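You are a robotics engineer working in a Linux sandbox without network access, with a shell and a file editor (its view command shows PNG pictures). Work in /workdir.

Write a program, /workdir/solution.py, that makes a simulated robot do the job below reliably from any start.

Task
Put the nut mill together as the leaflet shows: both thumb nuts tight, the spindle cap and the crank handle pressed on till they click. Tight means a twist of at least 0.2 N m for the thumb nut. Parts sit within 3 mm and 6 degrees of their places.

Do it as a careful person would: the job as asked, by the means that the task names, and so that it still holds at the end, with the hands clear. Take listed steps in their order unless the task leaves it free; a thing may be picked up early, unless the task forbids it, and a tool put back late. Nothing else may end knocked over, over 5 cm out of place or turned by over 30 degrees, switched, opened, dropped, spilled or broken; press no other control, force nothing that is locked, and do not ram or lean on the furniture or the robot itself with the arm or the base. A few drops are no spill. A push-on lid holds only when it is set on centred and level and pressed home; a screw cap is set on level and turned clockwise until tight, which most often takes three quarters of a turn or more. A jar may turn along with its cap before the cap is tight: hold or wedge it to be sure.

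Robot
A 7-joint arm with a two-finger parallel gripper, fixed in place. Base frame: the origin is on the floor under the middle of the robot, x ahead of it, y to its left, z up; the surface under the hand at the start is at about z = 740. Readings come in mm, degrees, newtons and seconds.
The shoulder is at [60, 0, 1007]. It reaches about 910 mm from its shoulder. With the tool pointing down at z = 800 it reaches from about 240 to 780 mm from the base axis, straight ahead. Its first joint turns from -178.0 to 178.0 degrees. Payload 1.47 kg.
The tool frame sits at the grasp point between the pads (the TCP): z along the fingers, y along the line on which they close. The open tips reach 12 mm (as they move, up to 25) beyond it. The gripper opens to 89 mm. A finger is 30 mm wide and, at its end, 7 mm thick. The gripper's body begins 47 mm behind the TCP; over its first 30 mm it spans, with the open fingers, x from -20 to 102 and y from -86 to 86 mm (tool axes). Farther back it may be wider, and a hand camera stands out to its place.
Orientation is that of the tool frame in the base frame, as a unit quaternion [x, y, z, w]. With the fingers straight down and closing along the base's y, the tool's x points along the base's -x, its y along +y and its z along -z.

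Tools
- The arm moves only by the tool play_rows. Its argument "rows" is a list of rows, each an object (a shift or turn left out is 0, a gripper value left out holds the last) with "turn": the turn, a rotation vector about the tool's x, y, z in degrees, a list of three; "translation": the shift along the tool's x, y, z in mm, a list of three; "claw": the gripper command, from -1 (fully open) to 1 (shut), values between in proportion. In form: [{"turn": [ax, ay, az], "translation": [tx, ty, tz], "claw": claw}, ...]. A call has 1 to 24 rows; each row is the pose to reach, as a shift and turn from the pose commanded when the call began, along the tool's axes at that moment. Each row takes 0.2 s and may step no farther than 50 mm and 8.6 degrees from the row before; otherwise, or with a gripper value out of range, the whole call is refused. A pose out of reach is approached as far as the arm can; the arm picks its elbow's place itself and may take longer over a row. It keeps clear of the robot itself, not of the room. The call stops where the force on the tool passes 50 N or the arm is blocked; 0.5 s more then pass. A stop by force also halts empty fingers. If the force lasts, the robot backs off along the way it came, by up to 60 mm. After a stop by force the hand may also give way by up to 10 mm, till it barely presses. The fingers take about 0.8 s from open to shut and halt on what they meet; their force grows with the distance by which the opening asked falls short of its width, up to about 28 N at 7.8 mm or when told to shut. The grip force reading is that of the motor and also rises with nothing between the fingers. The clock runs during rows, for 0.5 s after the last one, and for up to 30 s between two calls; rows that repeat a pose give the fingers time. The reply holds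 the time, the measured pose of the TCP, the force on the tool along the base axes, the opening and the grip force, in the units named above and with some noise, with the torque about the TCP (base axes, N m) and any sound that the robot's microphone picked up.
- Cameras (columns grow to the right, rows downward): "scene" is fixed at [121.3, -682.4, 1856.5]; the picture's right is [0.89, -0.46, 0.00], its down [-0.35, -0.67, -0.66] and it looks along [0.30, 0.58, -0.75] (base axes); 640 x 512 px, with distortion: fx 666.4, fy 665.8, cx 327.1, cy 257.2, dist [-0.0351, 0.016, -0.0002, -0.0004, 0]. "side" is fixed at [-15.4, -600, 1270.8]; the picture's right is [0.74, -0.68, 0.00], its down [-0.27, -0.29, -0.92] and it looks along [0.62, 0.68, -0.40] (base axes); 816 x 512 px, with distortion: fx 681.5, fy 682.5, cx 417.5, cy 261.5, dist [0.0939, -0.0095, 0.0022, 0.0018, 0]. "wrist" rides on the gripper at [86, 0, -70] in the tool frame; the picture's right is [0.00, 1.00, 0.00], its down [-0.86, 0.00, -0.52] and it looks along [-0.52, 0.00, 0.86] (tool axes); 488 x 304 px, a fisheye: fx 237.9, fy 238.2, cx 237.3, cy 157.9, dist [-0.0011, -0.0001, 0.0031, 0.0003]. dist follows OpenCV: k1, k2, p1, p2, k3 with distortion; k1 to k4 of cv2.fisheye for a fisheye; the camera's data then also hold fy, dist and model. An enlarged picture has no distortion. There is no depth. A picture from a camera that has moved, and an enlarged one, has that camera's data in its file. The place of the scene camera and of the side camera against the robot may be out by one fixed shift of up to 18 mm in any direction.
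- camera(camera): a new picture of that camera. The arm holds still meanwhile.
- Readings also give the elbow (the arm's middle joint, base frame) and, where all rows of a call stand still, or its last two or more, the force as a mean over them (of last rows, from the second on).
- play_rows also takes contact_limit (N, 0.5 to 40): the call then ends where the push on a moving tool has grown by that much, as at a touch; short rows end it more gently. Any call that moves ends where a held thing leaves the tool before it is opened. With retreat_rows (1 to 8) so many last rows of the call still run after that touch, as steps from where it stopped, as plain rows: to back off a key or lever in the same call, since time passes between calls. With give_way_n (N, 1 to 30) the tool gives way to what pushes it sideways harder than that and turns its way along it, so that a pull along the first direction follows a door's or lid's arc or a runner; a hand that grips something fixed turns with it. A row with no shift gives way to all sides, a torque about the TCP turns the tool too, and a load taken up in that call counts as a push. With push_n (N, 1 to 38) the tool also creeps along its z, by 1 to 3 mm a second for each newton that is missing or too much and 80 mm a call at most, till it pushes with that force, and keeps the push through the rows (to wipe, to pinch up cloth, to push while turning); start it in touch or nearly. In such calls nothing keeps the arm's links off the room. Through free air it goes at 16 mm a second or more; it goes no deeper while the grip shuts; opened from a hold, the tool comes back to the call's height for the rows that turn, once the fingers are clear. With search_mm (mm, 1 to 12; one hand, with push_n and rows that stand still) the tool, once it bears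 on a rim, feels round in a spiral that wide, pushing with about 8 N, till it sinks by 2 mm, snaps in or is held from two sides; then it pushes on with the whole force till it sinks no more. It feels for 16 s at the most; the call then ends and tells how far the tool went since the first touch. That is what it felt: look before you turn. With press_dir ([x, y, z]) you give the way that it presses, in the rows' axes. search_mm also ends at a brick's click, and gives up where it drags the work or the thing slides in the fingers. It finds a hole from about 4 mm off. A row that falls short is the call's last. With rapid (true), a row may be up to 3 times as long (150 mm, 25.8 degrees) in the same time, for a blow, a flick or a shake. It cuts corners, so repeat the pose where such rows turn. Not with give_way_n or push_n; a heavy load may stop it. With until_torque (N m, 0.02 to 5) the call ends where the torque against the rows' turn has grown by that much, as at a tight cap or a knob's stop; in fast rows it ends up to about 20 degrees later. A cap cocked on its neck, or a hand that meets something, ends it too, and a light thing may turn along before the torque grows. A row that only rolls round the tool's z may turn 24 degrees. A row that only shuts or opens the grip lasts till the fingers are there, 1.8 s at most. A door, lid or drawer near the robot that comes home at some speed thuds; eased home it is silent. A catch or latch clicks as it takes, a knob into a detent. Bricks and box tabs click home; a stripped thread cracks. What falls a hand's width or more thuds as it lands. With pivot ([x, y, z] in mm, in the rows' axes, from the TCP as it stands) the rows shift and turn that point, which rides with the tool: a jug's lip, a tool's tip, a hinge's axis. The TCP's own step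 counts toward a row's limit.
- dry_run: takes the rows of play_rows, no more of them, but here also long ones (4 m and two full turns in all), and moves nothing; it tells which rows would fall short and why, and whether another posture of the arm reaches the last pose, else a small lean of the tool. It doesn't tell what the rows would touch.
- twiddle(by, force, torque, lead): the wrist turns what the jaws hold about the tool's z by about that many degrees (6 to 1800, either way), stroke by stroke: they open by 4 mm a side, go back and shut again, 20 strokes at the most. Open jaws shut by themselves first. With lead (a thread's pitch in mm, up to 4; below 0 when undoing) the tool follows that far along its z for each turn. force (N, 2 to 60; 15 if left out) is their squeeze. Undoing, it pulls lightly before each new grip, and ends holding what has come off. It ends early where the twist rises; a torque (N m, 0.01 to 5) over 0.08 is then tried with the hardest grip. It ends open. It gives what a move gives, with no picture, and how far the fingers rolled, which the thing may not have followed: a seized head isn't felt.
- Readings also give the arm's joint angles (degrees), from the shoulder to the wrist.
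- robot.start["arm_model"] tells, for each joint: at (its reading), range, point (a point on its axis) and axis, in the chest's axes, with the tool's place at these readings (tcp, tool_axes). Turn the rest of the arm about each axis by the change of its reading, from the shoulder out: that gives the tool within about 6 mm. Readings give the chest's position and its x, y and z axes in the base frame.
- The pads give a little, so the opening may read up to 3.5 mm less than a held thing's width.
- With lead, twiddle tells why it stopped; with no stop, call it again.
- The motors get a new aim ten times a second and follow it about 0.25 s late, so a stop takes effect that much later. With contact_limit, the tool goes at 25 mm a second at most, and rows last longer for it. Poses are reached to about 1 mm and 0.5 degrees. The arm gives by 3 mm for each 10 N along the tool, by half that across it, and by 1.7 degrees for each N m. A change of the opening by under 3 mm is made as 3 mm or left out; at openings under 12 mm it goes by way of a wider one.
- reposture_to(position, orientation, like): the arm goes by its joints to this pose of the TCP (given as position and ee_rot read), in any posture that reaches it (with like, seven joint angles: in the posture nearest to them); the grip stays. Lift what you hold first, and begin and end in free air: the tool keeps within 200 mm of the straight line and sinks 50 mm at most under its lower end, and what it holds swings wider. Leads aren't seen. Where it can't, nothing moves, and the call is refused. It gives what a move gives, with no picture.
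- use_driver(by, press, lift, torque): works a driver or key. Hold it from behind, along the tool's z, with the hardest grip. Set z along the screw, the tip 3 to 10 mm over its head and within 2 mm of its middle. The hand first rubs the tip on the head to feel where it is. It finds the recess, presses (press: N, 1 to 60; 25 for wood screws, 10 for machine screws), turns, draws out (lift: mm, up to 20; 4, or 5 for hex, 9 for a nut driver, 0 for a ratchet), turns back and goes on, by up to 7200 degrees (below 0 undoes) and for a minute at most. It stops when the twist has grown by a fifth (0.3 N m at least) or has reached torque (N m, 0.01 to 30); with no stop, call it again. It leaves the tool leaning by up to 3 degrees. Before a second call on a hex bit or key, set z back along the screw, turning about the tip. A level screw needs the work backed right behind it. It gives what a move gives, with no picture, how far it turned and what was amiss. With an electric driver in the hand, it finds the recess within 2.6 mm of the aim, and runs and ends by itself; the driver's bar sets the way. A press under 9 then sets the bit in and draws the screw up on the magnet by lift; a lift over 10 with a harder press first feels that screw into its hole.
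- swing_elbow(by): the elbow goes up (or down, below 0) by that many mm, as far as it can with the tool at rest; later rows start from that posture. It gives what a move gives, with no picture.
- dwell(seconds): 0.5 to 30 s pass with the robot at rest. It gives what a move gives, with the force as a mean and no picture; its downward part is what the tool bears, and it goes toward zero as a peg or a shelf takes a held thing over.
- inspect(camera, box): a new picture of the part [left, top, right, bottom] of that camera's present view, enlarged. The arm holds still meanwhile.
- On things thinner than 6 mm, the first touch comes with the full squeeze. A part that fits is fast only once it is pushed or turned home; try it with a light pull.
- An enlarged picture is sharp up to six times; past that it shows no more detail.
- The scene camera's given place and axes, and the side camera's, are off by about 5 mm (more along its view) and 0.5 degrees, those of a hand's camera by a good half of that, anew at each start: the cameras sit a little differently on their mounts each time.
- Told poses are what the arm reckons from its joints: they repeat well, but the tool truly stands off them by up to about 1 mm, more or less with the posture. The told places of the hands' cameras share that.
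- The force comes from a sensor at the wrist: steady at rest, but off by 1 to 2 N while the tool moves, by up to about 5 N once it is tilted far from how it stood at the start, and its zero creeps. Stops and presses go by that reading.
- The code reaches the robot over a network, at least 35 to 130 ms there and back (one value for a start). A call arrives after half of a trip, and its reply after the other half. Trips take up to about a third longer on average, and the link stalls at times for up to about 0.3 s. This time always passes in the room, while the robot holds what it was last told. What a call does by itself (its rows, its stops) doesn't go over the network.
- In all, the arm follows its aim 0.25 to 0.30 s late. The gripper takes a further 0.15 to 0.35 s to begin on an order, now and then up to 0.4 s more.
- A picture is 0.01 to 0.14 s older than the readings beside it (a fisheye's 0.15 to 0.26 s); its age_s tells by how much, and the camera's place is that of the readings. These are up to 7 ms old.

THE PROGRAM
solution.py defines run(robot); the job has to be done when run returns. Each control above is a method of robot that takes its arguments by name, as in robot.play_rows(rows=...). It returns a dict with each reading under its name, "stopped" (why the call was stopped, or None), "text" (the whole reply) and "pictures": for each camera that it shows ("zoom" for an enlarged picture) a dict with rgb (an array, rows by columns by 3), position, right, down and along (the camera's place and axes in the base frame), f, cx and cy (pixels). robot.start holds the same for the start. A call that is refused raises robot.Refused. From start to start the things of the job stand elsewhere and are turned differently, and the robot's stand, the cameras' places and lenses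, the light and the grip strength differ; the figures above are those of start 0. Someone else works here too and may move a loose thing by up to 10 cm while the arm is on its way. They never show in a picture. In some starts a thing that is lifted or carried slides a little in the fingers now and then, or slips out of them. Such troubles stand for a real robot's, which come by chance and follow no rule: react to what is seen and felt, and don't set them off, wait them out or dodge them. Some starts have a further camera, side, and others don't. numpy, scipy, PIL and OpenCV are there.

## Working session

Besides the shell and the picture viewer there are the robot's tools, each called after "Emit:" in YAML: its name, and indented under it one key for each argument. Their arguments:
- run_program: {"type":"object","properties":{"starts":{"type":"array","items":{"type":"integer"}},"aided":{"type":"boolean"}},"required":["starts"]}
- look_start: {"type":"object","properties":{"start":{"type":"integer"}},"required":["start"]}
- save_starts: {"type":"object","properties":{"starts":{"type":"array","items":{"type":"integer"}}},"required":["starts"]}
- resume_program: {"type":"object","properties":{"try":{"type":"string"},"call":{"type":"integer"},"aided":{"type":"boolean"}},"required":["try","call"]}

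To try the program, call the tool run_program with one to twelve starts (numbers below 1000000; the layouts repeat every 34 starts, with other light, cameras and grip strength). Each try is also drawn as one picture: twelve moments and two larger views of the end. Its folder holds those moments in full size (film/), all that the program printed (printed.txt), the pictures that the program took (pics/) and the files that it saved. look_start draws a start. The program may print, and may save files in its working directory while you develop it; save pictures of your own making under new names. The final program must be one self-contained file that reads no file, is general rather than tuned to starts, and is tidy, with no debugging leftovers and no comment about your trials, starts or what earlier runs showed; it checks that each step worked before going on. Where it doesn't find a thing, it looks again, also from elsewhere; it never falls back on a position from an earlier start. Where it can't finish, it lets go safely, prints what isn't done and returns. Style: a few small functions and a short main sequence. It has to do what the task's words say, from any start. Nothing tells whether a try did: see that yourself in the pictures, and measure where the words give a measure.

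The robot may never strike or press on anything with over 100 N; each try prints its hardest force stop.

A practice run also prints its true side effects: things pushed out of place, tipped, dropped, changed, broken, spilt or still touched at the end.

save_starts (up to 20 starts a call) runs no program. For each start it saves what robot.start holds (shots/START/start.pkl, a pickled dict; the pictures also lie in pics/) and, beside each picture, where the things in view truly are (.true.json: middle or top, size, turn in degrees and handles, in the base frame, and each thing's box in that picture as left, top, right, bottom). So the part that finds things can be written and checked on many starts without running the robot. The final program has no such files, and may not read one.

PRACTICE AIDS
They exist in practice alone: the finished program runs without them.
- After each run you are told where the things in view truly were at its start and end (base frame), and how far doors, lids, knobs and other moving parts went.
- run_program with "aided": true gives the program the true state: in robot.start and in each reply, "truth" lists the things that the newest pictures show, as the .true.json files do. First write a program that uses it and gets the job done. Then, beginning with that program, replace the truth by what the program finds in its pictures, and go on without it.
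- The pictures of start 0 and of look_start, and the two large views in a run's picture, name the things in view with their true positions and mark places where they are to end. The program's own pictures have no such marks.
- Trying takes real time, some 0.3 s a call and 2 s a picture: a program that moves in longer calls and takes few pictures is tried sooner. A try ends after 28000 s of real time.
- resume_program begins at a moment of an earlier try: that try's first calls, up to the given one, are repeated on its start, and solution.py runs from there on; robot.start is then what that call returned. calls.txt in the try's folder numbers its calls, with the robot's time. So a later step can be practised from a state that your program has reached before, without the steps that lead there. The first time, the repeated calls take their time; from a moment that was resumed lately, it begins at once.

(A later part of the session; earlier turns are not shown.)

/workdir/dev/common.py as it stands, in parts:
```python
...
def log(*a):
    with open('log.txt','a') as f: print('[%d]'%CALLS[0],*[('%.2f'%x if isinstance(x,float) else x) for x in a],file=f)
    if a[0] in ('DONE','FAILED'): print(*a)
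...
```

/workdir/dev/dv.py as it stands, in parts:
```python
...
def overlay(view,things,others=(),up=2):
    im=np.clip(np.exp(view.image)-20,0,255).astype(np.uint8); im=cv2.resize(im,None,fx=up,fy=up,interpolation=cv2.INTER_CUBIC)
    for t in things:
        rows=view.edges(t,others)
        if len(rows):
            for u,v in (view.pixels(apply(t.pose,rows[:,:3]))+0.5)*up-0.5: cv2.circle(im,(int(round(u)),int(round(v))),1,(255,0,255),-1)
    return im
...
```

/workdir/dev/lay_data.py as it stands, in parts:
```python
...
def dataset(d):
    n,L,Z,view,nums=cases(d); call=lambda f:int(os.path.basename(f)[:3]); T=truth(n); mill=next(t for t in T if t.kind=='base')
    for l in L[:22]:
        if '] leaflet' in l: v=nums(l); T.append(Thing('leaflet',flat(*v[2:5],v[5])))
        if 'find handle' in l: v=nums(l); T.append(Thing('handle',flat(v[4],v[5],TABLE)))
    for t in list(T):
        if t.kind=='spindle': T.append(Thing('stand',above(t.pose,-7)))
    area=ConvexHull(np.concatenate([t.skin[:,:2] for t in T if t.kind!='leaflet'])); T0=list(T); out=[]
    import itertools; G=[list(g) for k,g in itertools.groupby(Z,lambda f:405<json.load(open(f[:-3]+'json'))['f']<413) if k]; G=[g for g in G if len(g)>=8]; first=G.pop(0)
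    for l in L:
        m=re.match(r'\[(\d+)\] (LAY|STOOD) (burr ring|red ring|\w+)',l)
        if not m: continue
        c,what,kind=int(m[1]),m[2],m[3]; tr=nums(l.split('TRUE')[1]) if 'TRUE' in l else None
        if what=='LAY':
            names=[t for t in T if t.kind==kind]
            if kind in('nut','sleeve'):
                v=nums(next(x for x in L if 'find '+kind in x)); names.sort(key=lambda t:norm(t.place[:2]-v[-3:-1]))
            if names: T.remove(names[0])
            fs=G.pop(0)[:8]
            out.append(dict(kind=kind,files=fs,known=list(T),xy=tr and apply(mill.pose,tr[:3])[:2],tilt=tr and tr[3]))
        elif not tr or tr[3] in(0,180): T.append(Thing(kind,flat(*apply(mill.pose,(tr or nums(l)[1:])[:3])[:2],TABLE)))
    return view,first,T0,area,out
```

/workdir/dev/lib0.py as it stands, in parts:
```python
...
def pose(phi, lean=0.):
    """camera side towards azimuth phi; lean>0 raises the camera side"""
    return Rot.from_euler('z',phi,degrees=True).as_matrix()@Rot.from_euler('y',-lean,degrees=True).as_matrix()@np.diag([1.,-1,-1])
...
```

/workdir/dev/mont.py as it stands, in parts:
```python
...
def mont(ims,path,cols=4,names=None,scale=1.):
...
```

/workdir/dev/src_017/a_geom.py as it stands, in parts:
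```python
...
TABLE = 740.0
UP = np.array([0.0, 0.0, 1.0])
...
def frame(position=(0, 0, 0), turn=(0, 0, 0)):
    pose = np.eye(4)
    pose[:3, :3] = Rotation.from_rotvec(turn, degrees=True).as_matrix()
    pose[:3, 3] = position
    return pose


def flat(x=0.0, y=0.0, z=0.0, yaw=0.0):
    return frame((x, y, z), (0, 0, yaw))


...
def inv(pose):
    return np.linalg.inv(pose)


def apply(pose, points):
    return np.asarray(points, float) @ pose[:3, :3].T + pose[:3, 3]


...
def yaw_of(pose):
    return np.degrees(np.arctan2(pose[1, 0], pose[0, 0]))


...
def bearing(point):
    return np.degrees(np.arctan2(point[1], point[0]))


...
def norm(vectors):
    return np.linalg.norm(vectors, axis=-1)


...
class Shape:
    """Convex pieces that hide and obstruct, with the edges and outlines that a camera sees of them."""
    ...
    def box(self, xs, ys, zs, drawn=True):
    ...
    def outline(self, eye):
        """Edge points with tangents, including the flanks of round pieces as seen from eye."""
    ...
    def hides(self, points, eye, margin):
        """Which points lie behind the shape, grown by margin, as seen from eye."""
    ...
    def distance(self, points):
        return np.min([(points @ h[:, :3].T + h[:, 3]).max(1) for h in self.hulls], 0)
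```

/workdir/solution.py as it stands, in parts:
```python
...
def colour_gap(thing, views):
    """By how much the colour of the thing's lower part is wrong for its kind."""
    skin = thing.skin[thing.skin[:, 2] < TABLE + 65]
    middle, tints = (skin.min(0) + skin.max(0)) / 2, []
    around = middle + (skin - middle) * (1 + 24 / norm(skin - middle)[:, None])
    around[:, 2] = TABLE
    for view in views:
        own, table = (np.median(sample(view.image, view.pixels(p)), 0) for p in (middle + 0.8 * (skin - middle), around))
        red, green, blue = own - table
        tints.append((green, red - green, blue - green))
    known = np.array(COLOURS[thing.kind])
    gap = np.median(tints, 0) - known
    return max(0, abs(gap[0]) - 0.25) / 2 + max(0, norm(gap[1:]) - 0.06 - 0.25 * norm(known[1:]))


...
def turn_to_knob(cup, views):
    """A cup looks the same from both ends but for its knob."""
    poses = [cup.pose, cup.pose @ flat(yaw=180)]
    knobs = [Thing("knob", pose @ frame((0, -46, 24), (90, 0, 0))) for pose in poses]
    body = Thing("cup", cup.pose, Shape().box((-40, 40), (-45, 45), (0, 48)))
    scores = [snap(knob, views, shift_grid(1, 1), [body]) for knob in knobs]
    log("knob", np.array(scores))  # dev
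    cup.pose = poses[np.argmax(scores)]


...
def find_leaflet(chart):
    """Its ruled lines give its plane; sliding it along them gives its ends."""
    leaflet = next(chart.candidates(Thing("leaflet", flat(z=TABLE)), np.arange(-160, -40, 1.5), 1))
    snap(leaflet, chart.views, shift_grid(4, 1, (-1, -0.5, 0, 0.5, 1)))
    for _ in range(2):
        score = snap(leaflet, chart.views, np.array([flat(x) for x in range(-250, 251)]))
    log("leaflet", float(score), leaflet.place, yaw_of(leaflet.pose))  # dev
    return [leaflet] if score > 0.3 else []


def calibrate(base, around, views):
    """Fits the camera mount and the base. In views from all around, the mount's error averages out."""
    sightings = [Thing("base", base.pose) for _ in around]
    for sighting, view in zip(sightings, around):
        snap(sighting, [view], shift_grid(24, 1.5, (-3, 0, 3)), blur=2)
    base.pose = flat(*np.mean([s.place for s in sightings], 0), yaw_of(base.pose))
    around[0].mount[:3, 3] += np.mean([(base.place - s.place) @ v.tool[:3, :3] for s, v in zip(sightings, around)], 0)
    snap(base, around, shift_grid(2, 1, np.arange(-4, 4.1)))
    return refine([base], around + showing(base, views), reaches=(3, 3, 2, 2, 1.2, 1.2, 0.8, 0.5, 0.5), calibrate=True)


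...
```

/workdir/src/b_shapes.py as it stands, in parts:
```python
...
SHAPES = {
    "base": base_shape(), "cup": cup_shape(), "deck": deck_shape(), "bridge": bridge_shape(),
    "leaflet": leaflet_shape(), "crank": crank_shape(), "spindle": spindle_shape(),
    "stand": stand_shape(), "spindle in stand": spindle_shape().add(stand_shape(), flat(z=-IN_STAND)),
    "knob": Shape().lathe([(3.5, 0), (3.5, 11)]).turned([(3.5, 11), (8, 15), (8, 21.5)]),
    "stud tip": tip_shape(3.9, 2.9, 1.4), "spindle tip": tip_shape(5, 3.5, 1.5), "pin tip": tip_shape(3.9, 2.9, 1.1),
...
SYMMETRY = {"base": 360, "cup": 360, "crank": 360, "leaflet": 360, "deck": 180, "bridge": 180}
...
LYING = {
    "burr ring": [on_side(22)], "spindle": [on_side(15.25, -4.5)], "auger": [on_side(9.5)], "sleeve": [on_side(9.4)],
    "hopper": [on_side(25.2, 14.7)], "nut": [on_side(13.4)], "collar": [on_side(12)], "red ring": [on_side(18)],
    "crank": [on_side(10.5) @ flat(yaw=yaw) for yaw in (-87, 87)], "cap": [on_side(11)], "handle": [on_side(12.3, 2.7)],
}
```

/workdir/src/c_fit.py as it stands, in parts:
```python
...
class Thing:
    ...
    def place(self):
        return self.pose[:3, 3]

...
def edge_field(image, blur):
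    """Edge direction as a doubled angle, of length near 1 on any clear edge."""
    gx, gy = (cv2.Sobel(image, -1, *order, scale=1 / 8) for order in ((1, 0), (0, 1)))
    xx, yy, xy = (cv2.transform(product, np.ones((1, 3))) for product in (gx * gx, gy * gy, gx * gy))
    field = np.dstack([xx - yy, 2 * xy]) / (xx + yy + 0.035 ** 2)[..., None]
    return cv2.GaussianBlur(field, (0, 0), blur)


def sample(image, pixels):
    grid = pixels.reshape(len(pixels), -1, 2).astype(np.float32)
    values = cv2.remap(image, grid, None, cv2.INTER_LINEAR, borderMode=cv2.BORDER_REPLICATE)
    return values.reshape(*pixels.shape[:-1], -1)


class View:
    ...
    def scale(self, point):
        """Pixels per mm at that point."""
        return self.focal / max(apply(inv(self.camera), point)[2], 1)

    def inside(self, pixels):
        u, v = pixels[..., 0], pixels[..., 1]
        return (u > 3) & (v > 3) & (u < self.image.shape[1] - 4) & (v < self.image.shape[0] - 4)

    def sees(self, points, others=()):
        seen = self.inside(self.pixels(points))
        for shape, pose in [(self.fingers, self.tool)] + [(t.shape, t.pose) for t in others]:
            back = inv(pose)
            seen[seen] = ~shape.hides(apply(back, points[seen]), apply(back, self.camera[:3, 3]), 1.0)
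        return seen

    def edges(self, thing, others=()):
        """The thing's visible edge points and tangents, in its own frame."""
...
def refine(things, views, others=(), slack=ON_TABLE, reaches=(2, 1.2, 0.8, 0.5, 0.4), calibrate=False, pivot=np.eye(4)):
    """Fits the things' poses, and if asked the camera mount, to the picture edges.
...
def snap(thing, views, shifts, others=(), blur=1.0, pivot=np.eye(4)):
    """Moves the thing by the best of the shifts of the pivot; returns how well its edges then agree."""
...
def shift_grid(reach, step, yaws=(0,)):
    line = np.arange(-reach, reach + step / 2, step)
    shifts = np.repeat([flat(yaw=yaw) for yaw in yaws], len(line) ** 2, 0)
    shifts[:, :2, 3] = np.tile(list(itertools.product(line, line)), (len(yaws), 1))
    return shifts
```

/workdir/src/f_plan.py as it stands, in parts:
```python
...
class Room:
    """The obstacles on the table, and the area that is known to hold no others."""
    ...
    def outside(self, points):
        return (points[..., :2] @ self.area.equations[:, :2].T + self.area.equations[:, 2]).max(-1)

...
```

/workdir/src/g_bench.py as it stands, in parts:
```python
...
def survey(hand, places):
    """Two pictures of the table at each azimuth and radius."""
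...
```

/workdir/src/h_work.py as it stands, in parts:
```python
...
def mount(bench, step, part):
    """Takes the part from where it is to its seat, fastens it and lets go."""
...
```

View /workdir/pics/m.png

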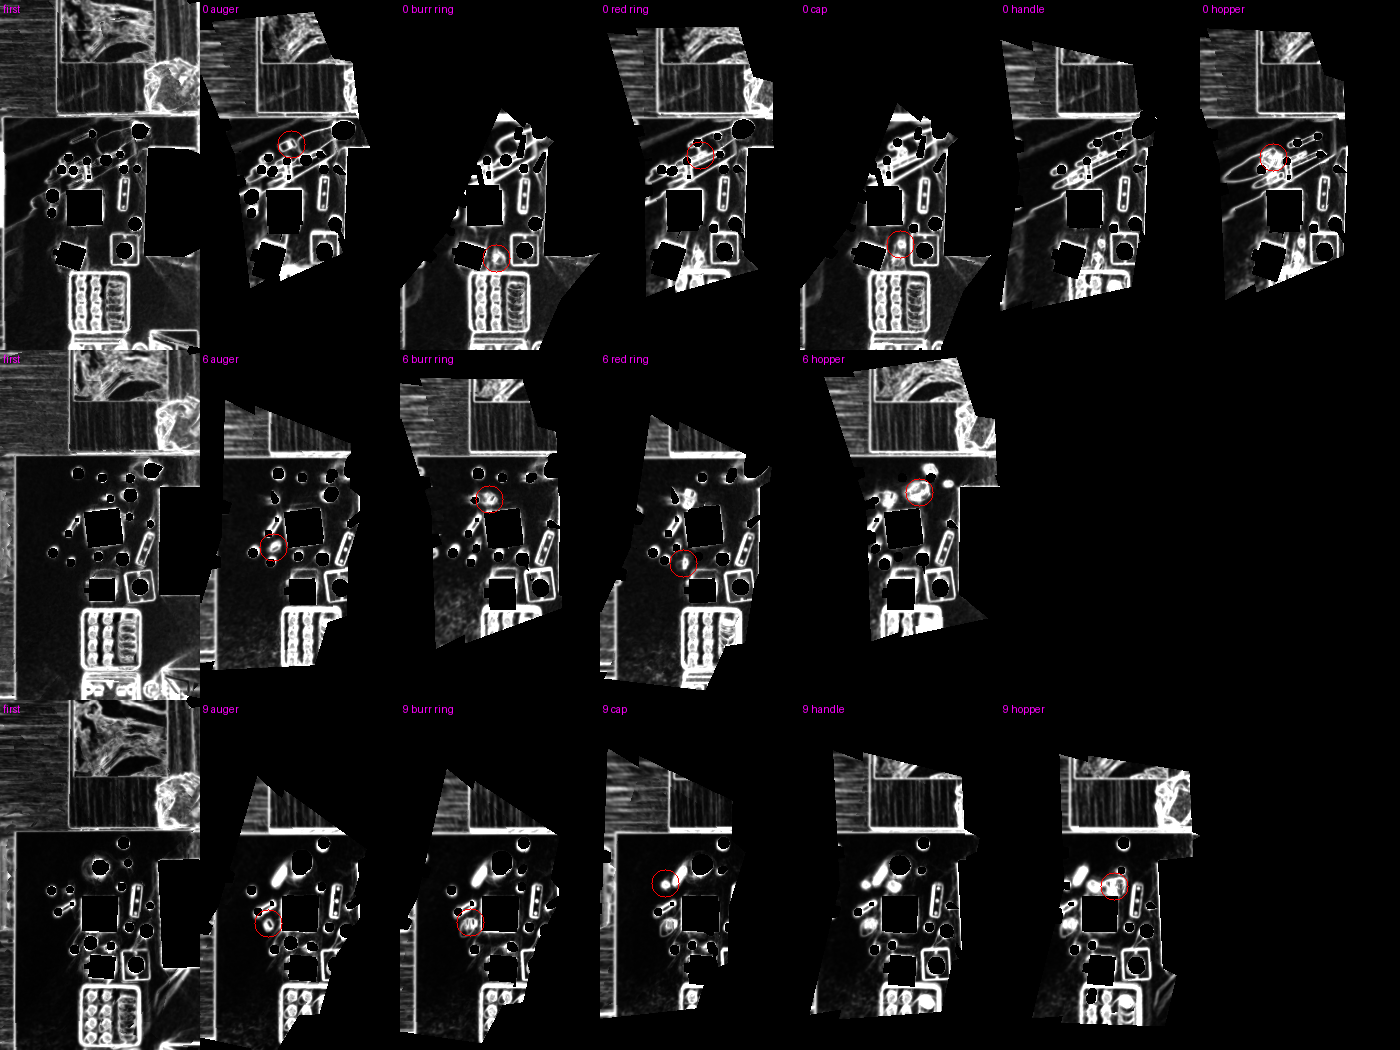

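```bash
cd /workdir; cat > src/e_find.py <<'F'
# ---------------------------------------------------------------- finding the parts

CELL = 2.0
CELLS = np.stack(np.meshgrid(np.arange(180, 980, CELL), np.arange(-700, 700, CELL)), -1)
# Brightness, redness and blueness against the table, as logarithms; the most telling shapes come first.
COLOURS = {
    "base": (-0.5, -0.22, -0.1), "cup": (-0.41, 0.19, -0.24), "deck": (-0.32, -0.22, -0.1),
    "hopper": (-1.0, 0.44, -0.28), "bridge": (-0.4, -0.23, -0.12), "red ring": (-0.7, 0.8, -0.04),
    "nut": (-0.25, 0.23, -0.8), "collar": (-0.3, -0.35, 0.37), "burr ring": (-0.22, 0, 0),
    "spindle": (-0.24, 0.02, 0), "sleeve": (-0.83, 0, 0), "auger": (0.13, 0.02, -0.03), "crank": (-0.57, 0, 0.04),
    "handle": (-0.48, 0.22, -0.15), "cap": (-0.72, 0, 0),
}


def plane(height, cells=CELLS):
    return np.dstack([cells, np.full(cells.shape[:2], TABLE + height)])


def at_cells(chart, points):
    return sample(chart, (np.atleast_2d(points)[:, :2] - CELLS[0, 0]) / CELL)[:, 0]


def peaks(chart, count, apart):
    """The cells with the highest values."""
    for _ in range(count):
        peak = np.unravel_index(chart.argmax(), chart.shape)
        yield peak
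        chart = np.where(norm(CELLS - CELLS[peak]) < apart, -np.inf, chart)


def level_edges(views, height):
    """Picture edges gathered on a level plane. Only edges that really lie in the plane add up on it."""
    points, total, count = plane(height), np.zeros(CELLS.shape, np.float32), np.zeros(CELLS.shape[:2], np.float32)
    for view in views:
        rows, columns = np.nonzero(view.inside(view.pixels(points[::8, ::8])))
        if len(rows):
            part = tuple(slice(max(8 * k.min() - 8, 0), 8 * k.max() + 8) for k in (rows, columns))
            pixels = view.pixels(cv2.resize(points[part], None, fx=2, fy=2))
            field = edge_field(sample(view.image, pixels), 0.9) * view.inside(pixels)[..., None]
            total[part] += cv2.resize(field, None, fx=0.5, fy=0.5, interpolation=cv2.INTER_AREA)
            count[part] += view.inside(pixels[::2, ::2])
    field = np.pad(total / np.maximum(count, 1)[..., None], ((128, 128), (128, 128), (0, 0)))
    return field.transpose(2, 0, 1).copy()


def unexplained(views, known):
    """For each cell, how strongly all pictures of it show edges that belong to no known thing."""
    cells = CELLS[::2, ::2]
    least = np.full(cells.shape[:2], np.inf, np.float32)
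    for view in views:
        seen = cv2.erode(view.sees(plane(2, cells), known).astype(np.uint8), np.ones((5, 5))) > 0
        strength = cv2.GaussianBlur(norm(edge_field(view.image, 1.2)), (0, 0), 4)
        least[seen] = np.minimum(least, sample(strength, view.pixels(plane(10, cells)))[..., 0])[seen]
    return cv2.resize(np.where(np.isfinite(least), least, 0), None, fx=2, fy=2)


class Survey:
    """Pictures of the table from above, and the parts that they may show."""

    def __init__(self, views):
        self.views = views
        self.edges = functools.lru_cache(14)(functools.partial(level_edges, views))

    def match(self, rows):
        height, width = CELLS.shape[:2]
        score = np.zeros((height, width), np.float32)
        for x, y, z, tx, ty, _ in rows:
            i, j = round(y / CELL) + 128, round(x / CELL) + 128
            field = self.edges(2 * round(z / 2))[:, i:i + height, j:j + width]
            score += cv2.addWeighted(field[0], ty * ty - tx * tx, field[1], -2 * tx * ty, 0)
        return score / len(rows)

    def standing(self, kind, shape=None, yaws=None, barred=False):
        """Yields the upright poses at which the shape's level edges are met best."""
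        shape = shape or SHAPES["spindle in stand" if kind == "spindle" else kind]
        lift = -shape.skin[:, 2].min() * (kind == "spindle")
        rows = shape.outline(1e4 * UP)
        rows = rows[~shape.hides(rows[:, :3], 1e4 * UP, -0.25)] + (0, 0, lift, 0, 0, 0)
        rows = rows[(abs(rows[:, 5]) < 0.3) & ((rows[:, 2] > 3) | (kind == "cap"))]
        rows = rows[::len(rows) // 90 + 1]
        best, turn = np.full(CELLS.shape[:2], -1.0), np.zeros(CELLS.shape[:2])
        for yaw in np.arange(0, SYMMETRY.get(kind, 1), 4) if yaws is None else yaws:
            score = self.match(apply(flat(yaw=yaw), rows.reshape(-1, 2, 3)).reshape(-1, 6))
            turn[score > best], best = yaw, np.maximum(best, score)
        for peak in peaks(np.where(barred, -1, best), 4 if kind in SYMMETRY else 16, 14):
            yield Thing(kind, flat(*CELLS[peak], TABLE + lift, turn[peak]), shape)

    def lying(self, kind, known, barred):
        """Yields the poses on its side in which the part best fits what is new on the table."""
        size = SHAPES[kind].top
        shifts = shift_grid(10 + 2 * round(size / 7), 2, (-7, 0, 7))
        novelty = cv2.GaussianBlur(np.where(barred, 0, unexplained(self.views, known)), (0, 0), 4)
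        for peak in peaks(novelty, 7, 20 + size / 5):
            things = [Thing(kind, flat(yaw=yaw) @ rest) for rest in LYING[kind] for yaw in range(0, 360, 20)]
            things = [Thing(kind, flat(*CELLS[peak] - thing.middle[:2]) @ thing.pose) for thing in things]
            views, near = self.showing(things[0])[:3], [t for t in known if norm(t.place[:2] - CELLS[peak]) < 200]
            yield from sorted(things, key=lambda thing: -snap(thing, views, shifts, near, 1.5, thing.level))[:4]

    def showing(self, thing):
        return [view for view in self.views if view.inside(view.pixels(np.r_[thing.middle[:2], TABLE + 15]))]

    def choose(self, candidates, known):
        """The candidate that the pictures bear out best and that is clear of the known things, or None."""
        best, most = None, 0.36
        scores = []  # dev
        for thing in candidates:
            views = self.showing(thing)
            if views and not any(overlaps(thing, other) for other in known):
                shifts = shift_grid(4, 1, range(-6, 7, 2) if thing.lying else range(-2, 3) if thing.oriented else [0])
                score = snap(thing, views, shifts, known, pivot=thing.level) - colour_gap(thing, views)
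                scores.append((score, colour_gap(thing, views), thing))  # dev
                if score > most:
                    best, most = thing, score
        log("find", best and best.kind, *["| %.2f %.2f %s %s" % (s, g, t.middle[:2].round(), round(bearing(t.pose[:3, 2])) if t.lying else "up") for s, g, t in sorted(scores, key=lambda x: -x[0])[:4]])  # dev
        if best and best.kind == "cup":
            turn_to_knob(best, self.showing(best))
        return best

    def leaflet(self):
        """Its ruled lines give its plane; sliding it along them gives its ends."""
        leaflet = next(self.standing("leaflet", yaws=np.arange(-160, -40, 1.5), barred=norm(CELLS) < 550))
        snap(leaflet, self.views, shift_grid(4, 1, (-1, -0.5, 0, 0.5, 1)))
        for _ in range(2):
            score = snap(leaflet, self.views, np.array([flat(x) for x in range(-250, 251)]))
        log("leaflet", float(score), leaflet.place, yaw_of(leaflet.pose))  # dev
        return [leaflet] if score > 0.3 else []


def colour_gap(thing, views):
    """By how much the colour of the thing's lower part is wrong for its kind."""
    skin = thing.skin[thing.skin[:, 2] < TABLE + 65]
    middle, tints = (skin.min(0) + skin.max(0)) / 2, []
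    around = middle + (skin - middle) * (1 + 24 / norm(skin - middle)[:, None])
    around[:, 2] = TABLE
    for view in views:
        own, table = (np.median(sample(view.image, view.pixels(p)), 0) for p in (middle + 0.8 * (skin - middle), around))
        red, green, blue = own - table
        tints.append((green, red - green, blue - green))
    known = np.array(COLOURS[thing.kind])
    gap = np.median(tints, 0) - known
    shade = max(0, abs(gap[0]) - (0.6 if thing.lying else 0.25))
    return shade / 2 + max(0, norm(gap[1:]) - 0.06 - 0.25 * norm(known[1:]))


def overlaps(thing, other):
    def core_in(a, b):
        core = 0.6 * a.shape.skin + 0.4 * a.shape.skin.mean(0)
        return b.shape.distance(apply(inv(b.pose) @ a.pose, core)).min() < 0

    return norm(thing.place - other.place) < 300 and (core_in(thing, other) or core_in(other, thing))


def turn_to_knob(cup, views):
    """A cup looks the same from both ends but for its knob."""
    poses = [cup.pose, cup.pose @ flat(yaw=180)]
    knobs = [Thing("knob", pose @ frame((0, -46, 24), (90, 0, 0))) for pose in poses]
    body = Thing("cup", cup.pose, Shape().box((-40, 40), (-45, 45), (0, 48)))
    scores = [snap(knob, views, shift_grid(1, 1), [body]) for knob in knobs]
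    log("knob", np.array(scores))  # dev
    cup.pose = poses[np.argmax(scores)]


def calibrate(base, around, survey):
    """Fits the camera mount and the base. In views from all around, the mount's error averages out."""
    sightings = [Thing("base", base.pose) for _ in around]
    for sighting, view in zip(sightings, around):
        snap(sighting, [view], shift_grid(24, 1.5, (-3, 0, 3)), blur=2)
    base.pose = flat(*np.mean([s.place for s in sightings], 0), yaw_of(base.pose))
    around[0].mount[:3, 3] += np.mean([(base.place - s.place) @ v.tool[:3, :3] for s, v in zip(sightings, around)], 0)
    snap(base, around, shift_grid(2, 1, np.arange(-4, 4.1)))
    return refine([base], around + survey.showing(base), reaches=(3, 3, 2, 2, 1.2, 1.2, 0.8, 0.5, 0.5), calibrate=True)


F
cat > dev/t_x.py <<'F'
from lay_data import *
import time,dv
dv.log=lambda *a:print('   ',*a)
ims=[];names=[]
for n in map(int,sys.argv[2:]):
    view,first,T0,area,out=dataset(f'runs/020_start{n}')
    c0=unexplained([view(f) for f in first],T0)
    barred=(cv2.dilate(c0,np.ones((9,9)))>0.2)&(Room(T0,area).outside(CELLS)>15)
    ims.append(cv2.cvtColor(cv2.resize(barred.astype(np.uint8)*255,(137,240)),cv2.COLOR_GRAY2RGB)); names.append('barred')
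    for c in out:
        if c['tilt'] in(0,180) and c['kind']!='collar': continue
        S=Survey([view(f) for f in c['files']]); t0=time.time(); print(n,c['kind'],c['xy'],c['tilt'])
        b=S.choose([*S.standing(c['kind'],barred=barred),*S.lying(c['kind'],c['known'],barred)],c['known']); print('     %.0fs'%(time.time()-t0))
        if b:
            p=b.middle; v=min(S.showing(b),key=lambda v:norm(v.pixels(p)-244)); r=(60 if c['kind']=='hopper' else 40)*v.scale(p)*4
            ims.append(cv2.resize(cv2.getRectSubPix(overlay(v,[b],c['known'],4),(int(2*r),int(2*r)),tuple(v.pixels(p)*4+1.5)),(240,240),interpolation=cv2.INTER_AREA)); names.append('%d %s'%(n,c['kind']))
mont(ims,sys.argv[1],6,names)
F
(python3 dev/t_x.py pics/m1.png 0 9 > /tmp/a.txt 2>&1 &  python3 dev/t_x.py pics/m2.png 6 1 > /tmp/b.txt 2>&1; wait); cat /tmp/a.txt /tmp/b.txt | paste - - - | sed 's/\t */ /g; s/find [a-z ]*|//' | cut -c1-220
```

```text
0 auger [ 545.99 -123.96] 90.0  0.48 0.01 [512. 378.] -162 | 0.44 0.09 [ 549. -128.] 57 | 0.43 0.09 [ 549. -128.] -124 | 0.42 0.00 [512. 378.] 16 17s
0 burr ring [566.99 334.04] 90.0  0.45 0.00 [572. 331.] 120 | 0.45 0.00 [572. 331.] -60 | 0.45 0.00 [572. 331.] -60 | 0.44 0.00 [572. 331.] 120 16s
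0 collar [ 567.99 -130.05] 180.0  0.86 0.00 [ 571. -135.] up | 0.25 0.00 [ 571. -132.] 87 | 0.18 0.34 [575. 327.] 49 | 0.17 0.33 [575. 327.] 49 12s
0 red ring [583.01 -77.  ] 90.0  0.59 0.00 [587. -82.] -122 | 0.57 0.00 [587. -82.] 58 | 0.46 0.00 [587. -82.] -127 | 0.40 0.00 [587. -82.] 67 16s
0 cap [580.01 278.01] 90.0  0.68 0.00 [585. 275.] up | 0.63 0.00 [586. 274.] 138 | 0.54 0.00 [585. 275.] -42 | 0.51 0.00 [585. 275.] -47 8s
0 handle None None  0.67 0.00 [472.  11.] 147 | 0.67 0.00 [472.  11.] 147 | 0.67 0.00 [472.  11.] 147 | 0.66 0.00 [471.  11.] 147 15s
0 hopper [472.02 -69.96] 72.0  0.57 0.06 [470. -71.] 118 | 0.57 0.06 [470. -71.] 118 | 0.38 0.06 [469. -73.] 113 | 0.27 0.01 [467. -73.] 18 28s
9 sleeve [495.99  -2.04] 90.0  0.67 0.00 [499.  -0.] 122 | 0.67 0.00 [499.  -0.] 122 | 0.63 0.00 [499.   0.] -58 | 0.63 0.00 [499.   0.] -58 35s
9 auger [454.98 192.98] 90.0  0.65 0.00 [456. 195.] -118 | 0.63 0.00 [456. 195.] 62 | 0.55 0.00 [456. 195.] -113 | 0.54 0.00 [457. 195.] 67 20s
9 burr ring [460.95 188.98] 90.0  0.50 0.00 [463. 192.] 89 | 0.50 0.00 [463. 192.] 89 | 0.50 0.00 [463. 192.] 89 | 0.50 0.00 [463. 192.] 89 24s
9 collar [546.98 280.  ] 0.0  0.86 0.00 [549. 282.] up | 0.25 0.00 [548. 284.] 107 | 0.24 0.00 [548. 285.] 100 | 0.19 0.30 [513. -21.] -139 13s
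9 cap [441.96  34.03] 90.0  0.70 0.00 [445.  36.] up | 0.65 0.00 [445.  35.] 120 | 0.56 0.00 [444.  36.] -60 | 0.52 0.00 [443.  36.] 22 11s
9 handle None None  0.70 0.00 [560.  42.] -151 | 0.70 0.00 [560.  42.] -151 | 0.69 0.00 [560.  42.] -151 | 0.62 0.00 [559.  41.] 29 15s
9 hopper [639.98  45.98] 72.0  0.68 0.02 [637.  47.] -103 | 0.67 0.03 [637.  47.] -104 | 0.56 0.02 [638.  46.] -107 | 0.56 0.02 [638.  46.] -107 21s
6 sleeve [494.   112.03] 90.0  0.70 0.00 [497. 111.] -120 | 0.70 0.00 [497. 111.] -120 | 0.70 0.00 [497. 111.] -120 | 0.65 0.00 [497. 111.] 60 34s
6 auger [475.01  91.99] 90.0  0.57 0.00 [478.  90.] 151 | 0.57 0.00 [478.  90.] 151 | 0.57 0.00 [478.  90.] 151 | 0.57 0.00 [478.  90.] 151 14s
6 burr ring [ 538.01 -103.04] 90.0  0.45 0.00 [ 541. -106.] -60 | 0.45 0.00 [ 541. -106.] -60 | 0.45 0.00 [ 541. -106.] -60 | 0.45 0.00 [ 541. -106.] 120 19s
6 collar [436.   141.01] 180.0  0.85 0.00 [439. 140.] up | 0.19 0.08 [447. 135.] 13 | 0.15 0.31 [ 526. -131.] 11 | 0.15 0.31 [ 526. -131.] 11 16s
6 red ring [514.99 154.99] 90.0  0.55 0.00 [518. 153.] 2 | 0.54 0.00 [517. 154.] -178 | 0.41 0.00 [518. 147.] -173 | -0.14 0.57 [327. -58.] up 18s
6 hopper [ 657.03 -129.04] 72.0  0.63 0.03 [ 656. -133.] -122 | 0.63 0.03 [ 656. -133.] -122 | 0.63 0.03 [ 656. -133.] -122 | 0.44 0.02 [ 657. -134.] -127 37s
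1 sleeve [634.98  91.  ] 90.0  0.65 0.00 [636.  94.] -120 | 0.65 0.00 [636.  94.] -120 | 0.63 0.00 [635.  95.] 60 | 0.63 0.00 [635.  95.] 60 43s
1 auger None None  0.61 0.00 [537. 160.] -33 | 0.61 0.00 [537. 160.] -33 | 0.61 0.00 [537. 160.] -33 | 0.60 0.00 [537. 160.] 147 14s
1 burr ring None None  0.47 0.00 [ 659. -150.] -31 | 0.47 0.00 [ 659. -150.] -31 | 0.46 0.00 [ 659. -150.] -31 | 0.46 0.00 [ 659. -150.] -31 18s
1 nut None None  0.51 0.00 [ 643. -134.] -87 | 0.51 0.00 [ 643. -134.] -87 | 0.51 0.00 [ 643. -134.] -89 | 0.51 0.00 [ 643. -134.] -89 12s
1 collar None None  0.83 0.00 [591. 118.] up | 0.19 0.07 [586. 126.] 173 | 0.04 0.12 [582. 124.] -167 | 0.01 0.29 [ 667. -146.] 84 10s
1 red ring None None  0.63 0.00 [673. -82.] -120 | 0.62 0.00 [673. -82.] 60 | 0.47 0.00 [673. -82.] 67 | 0.42 0.00 [673. -82.] -127 16s
1 cap None None  0.74 0.00 [ 571. -118.] up | 0.67 0.00 [ 571. -118.] 80 | 0.59 0.00 [ 571. -120.] -96 | 0.48 0.26 [333.  86.] up 8s
1 handle None None  0.69 0.00 [659.   0.] -149 | 0.69 0.00 [659.   0.] -149 | 0.69 0.00 [659.   0.] -149 | 0.68 0.00 [658.  -0.] -149 13s
1 hopper None None  0.60 0.04 [627.  10.] -151 | 0.60 0.04 [627.  10.] -151 | 0.60 0.04 [627.  10.] -151 | 0.59 0.05 [627.  11.] -151 21s
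```

```bash
cd /workdir; grep -h -B3 "does not get there" runs/020_start*/log.txt | cut -c1-260; grep -h -B8 "in the way" runs/020_start1/log.txt | cut -c1-200; echo; sed -n '/regrip auger 6.13/,/STOOD/p' runs/020_start1/log.txt | cut -c1-150;  sed -n '/regrip sleeve 3.62/,/STOOD/p' runs/020_start6/log.txt | cut -c1-150
```

```text
[329]    see red ring 0.62 0.95 d [ 0.11 -0.01  0.16] turn [-0.04 -0.    0.  ] err [ 1.4  0.5 -0. ] t90
[330]    grasped 35.70 [ 0.12 -0.28  0.25]
[332]       > ['out of reach, approached as far as the arm can: row 12 (row 12: joint 1 at its end (1 is at the shoulder); short by 31.0 mm and 8.0 degrees)'] [ 0.1 -0.4  0.1] 35.30
[333] MISHAP the arm does not get there TRUE [-85.5  30.5 212. ] tilt 172 yaw 108.0
--
[312]    grasped 26.90 [-0.06  0.45  1.17]
[315]    see nut 0.69 0.97 d [-0.05 -0.12 -0.07] turn [-0.09  0.06  0.01] err [-0.1  1.   1.7] t88
[315]    see nut 0.43 0.64 d [-0.72 -0.21 -1.21] turn [-0.1   0.    0.02] err [-0.2 -0.3  1.8] t88
[317] MISHAP the arm does not get there TRUE [104.6 -39.5  42. ] tilt 89 yaw -86.0
--
[443]    grasped 21.90 [0.09 0.13 0.79]
[446]    see cap 0.50 0.93 d [-0.04 -0.02 -0.04] turn [0.01 0.02 0.  ] err [ 0.9  2.8 -0. ] t88
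[446]    see cap -0.00 0.55 d [2.42 0.02 4.19] turn [-0.02 -0.02 -0.  ] err [ 3.4  7.1 -0.2] t88
[448] MISHAP the arm does not get there TRUE [122.3 -36.4  49. ] tilt 89 yaw 80.0
--
[460]    grasped 27.20 [0.02 0.42 0.9 ]
[463]    see handle 0.42 0.91 d [-0.03 -0.33  0.03] turn [0.01 0.27 0.02] 
[463]    see handle 0.33 0.59 d [-0.63 -0.3  -1.1 ] turn [0.02 0.05 0.02] 
[465] MISHAP the arm does not get there 
[244]       feel False left [-0.1   0.26 -0.5 ] f [-0.08 -0.99 -0.01] 26.00
[247] LAY nut 
[260] find nut [ 0.51  0.3  -0.04] [ 642.99 -136.99  753.4 ] True
[262] FOUND nut True [ 642.99 -136.99  753.4 ] 
[262] regrip nut 8.02 [-13.49 661.88 768.03 105.49  55.  ] [ -13.14  649.69  764.71 -106.86  -35.  ]
[264]    see nut 0.57 0.76 d [ 0.16 -1.89  0.23] turn [0.76 0.   0.  ] 
[266]    see nut 0.45 0.89 d [-0.02 -0.37 -0.03] turn [0.09 0.   0.  ] 
[269]       feel True left [ 3.72  2.59 28.87] f [-0.31  0.43 -0.03] 38.40
[270] MISHAP something is in the way of the nut 

[170] regrip auger 6.13 [ 15.42 567.87 768.11 130.58  55.  ] [-18.33 570.05 769.09 -11.67 -35.  ]
[172]    see auger 0.64 0.80 d [ 0.16 -2.    0.24] turn [-0.88  0.   -0.  ] 
[174]    see auger 0.68 0.59 d [-0.29 -0.47 -0.42] turn [-1.61 -0.   -0.  ] 
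[177]       feel False left [-0.45  0.06 -0.21] f [-0.77 -0.31  0.34] 32.80
[178]    see auger 0.53 0.83 d [-0.26  0.21 -0.37] turn [1.96 0.   0.  ] 
[179]    grasped 18.50 [-0.77 -0.33  0.34]
[183]    see auger 0.82 0.81 d [ 0.12 -0.75  0.13] turn [-0.06  0.04 -0.09] 
[183]    see auger 0.79 0.86 d [0.03 0.58 0.  ] turn [-0.12  0.09  0.08] 
[185]    see auger 0.62 0.89 d [ 0.01 -0.17 -0.03] turn [-0.04  0.06 -0.02] 
[185]    see auger 0.10 0.35 d [5.12 0.41 7.31] turn [ 0.02 -0.    0.01] 
[187]       feel False left [-0.45 -0.15  0.06] f [-0.53 -0.29  0.25] 18.50
[189]       feel True left [-0.15 -0.05  2.86] f [-0.77 -0.32  0.65] 18.50
[192] STOOD auger [-253.84  -10.05   -0.  ] 
[115] regrip sleeve 3.62 [-14.16 506.69 770.69 -44.84 -35.  ] [-10.96 470.13 799.05 -19.04  55.  ]
[117]    see sleeve 0.94 0.99 d [-0.1  -0.48  0.07] turn [-0.07 -0.    0.  ] err [1.3 0.3 0.4] t90
[119]    see sleeve 0.83 0.93 d [ 0.6   0.27 -0.43] turn [ 0.29 -0.   -0.  ] err [ 1.2 -0.5  0.4] t90
[122]       feel False left [ 0.3  -0.22  0.11] f [0.28 0.32 0.33] 29.60
[123]    see sleeve 0.83 0.82 d [ 1.95 -0.27 -1.38] turn [-0.12  0.   -0.  ] err [ 2.8 -2.4  0.4] t90
[124]    grasped 18.90 [0.27 0.3  0.33]
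[127]    see sleeve 0.77 0.83 d [-0.27 -0.25  0.39] turn [ 0.03 -0.06  0.02] err [-0.1  0.6  3.1] t180
[127]    see sleeve 0.77 0.89 d [-0.93 -0.3   0.72] turn [0.05 0.09 0.02] err [-0.2  0.6  2.4] t180
[129]    see sleeve 0.78 0.95 d [-0.33  0.05  0.41] turn [-0.05 -0.02 -0.  ] err [0.7 1.2 3.1] t180
[129]    see sleeve 0.77 0.91 d [-0.73  0.03  0.62] turn [-0.03  0.05 -0.  ] err [0.7 1.3 2.7] t180
[131]       feel False left [-0.26  0.18  0.12] f [0.02 0.66 0.39] 18.90
[133]       feel True left [0.04 0.08 4.82] f [0.25 0.78 0.97] 18.90
[135] UNTWIST [-46.4, -49.3, 50.8, 163.2, 53.6, 6.6, -12.3]
[138] STOOD sleeve [124.94 -99.67  -0.  ] TRUE [124.1 -99.6   0. ] tilt 180 yaw 12.0
```

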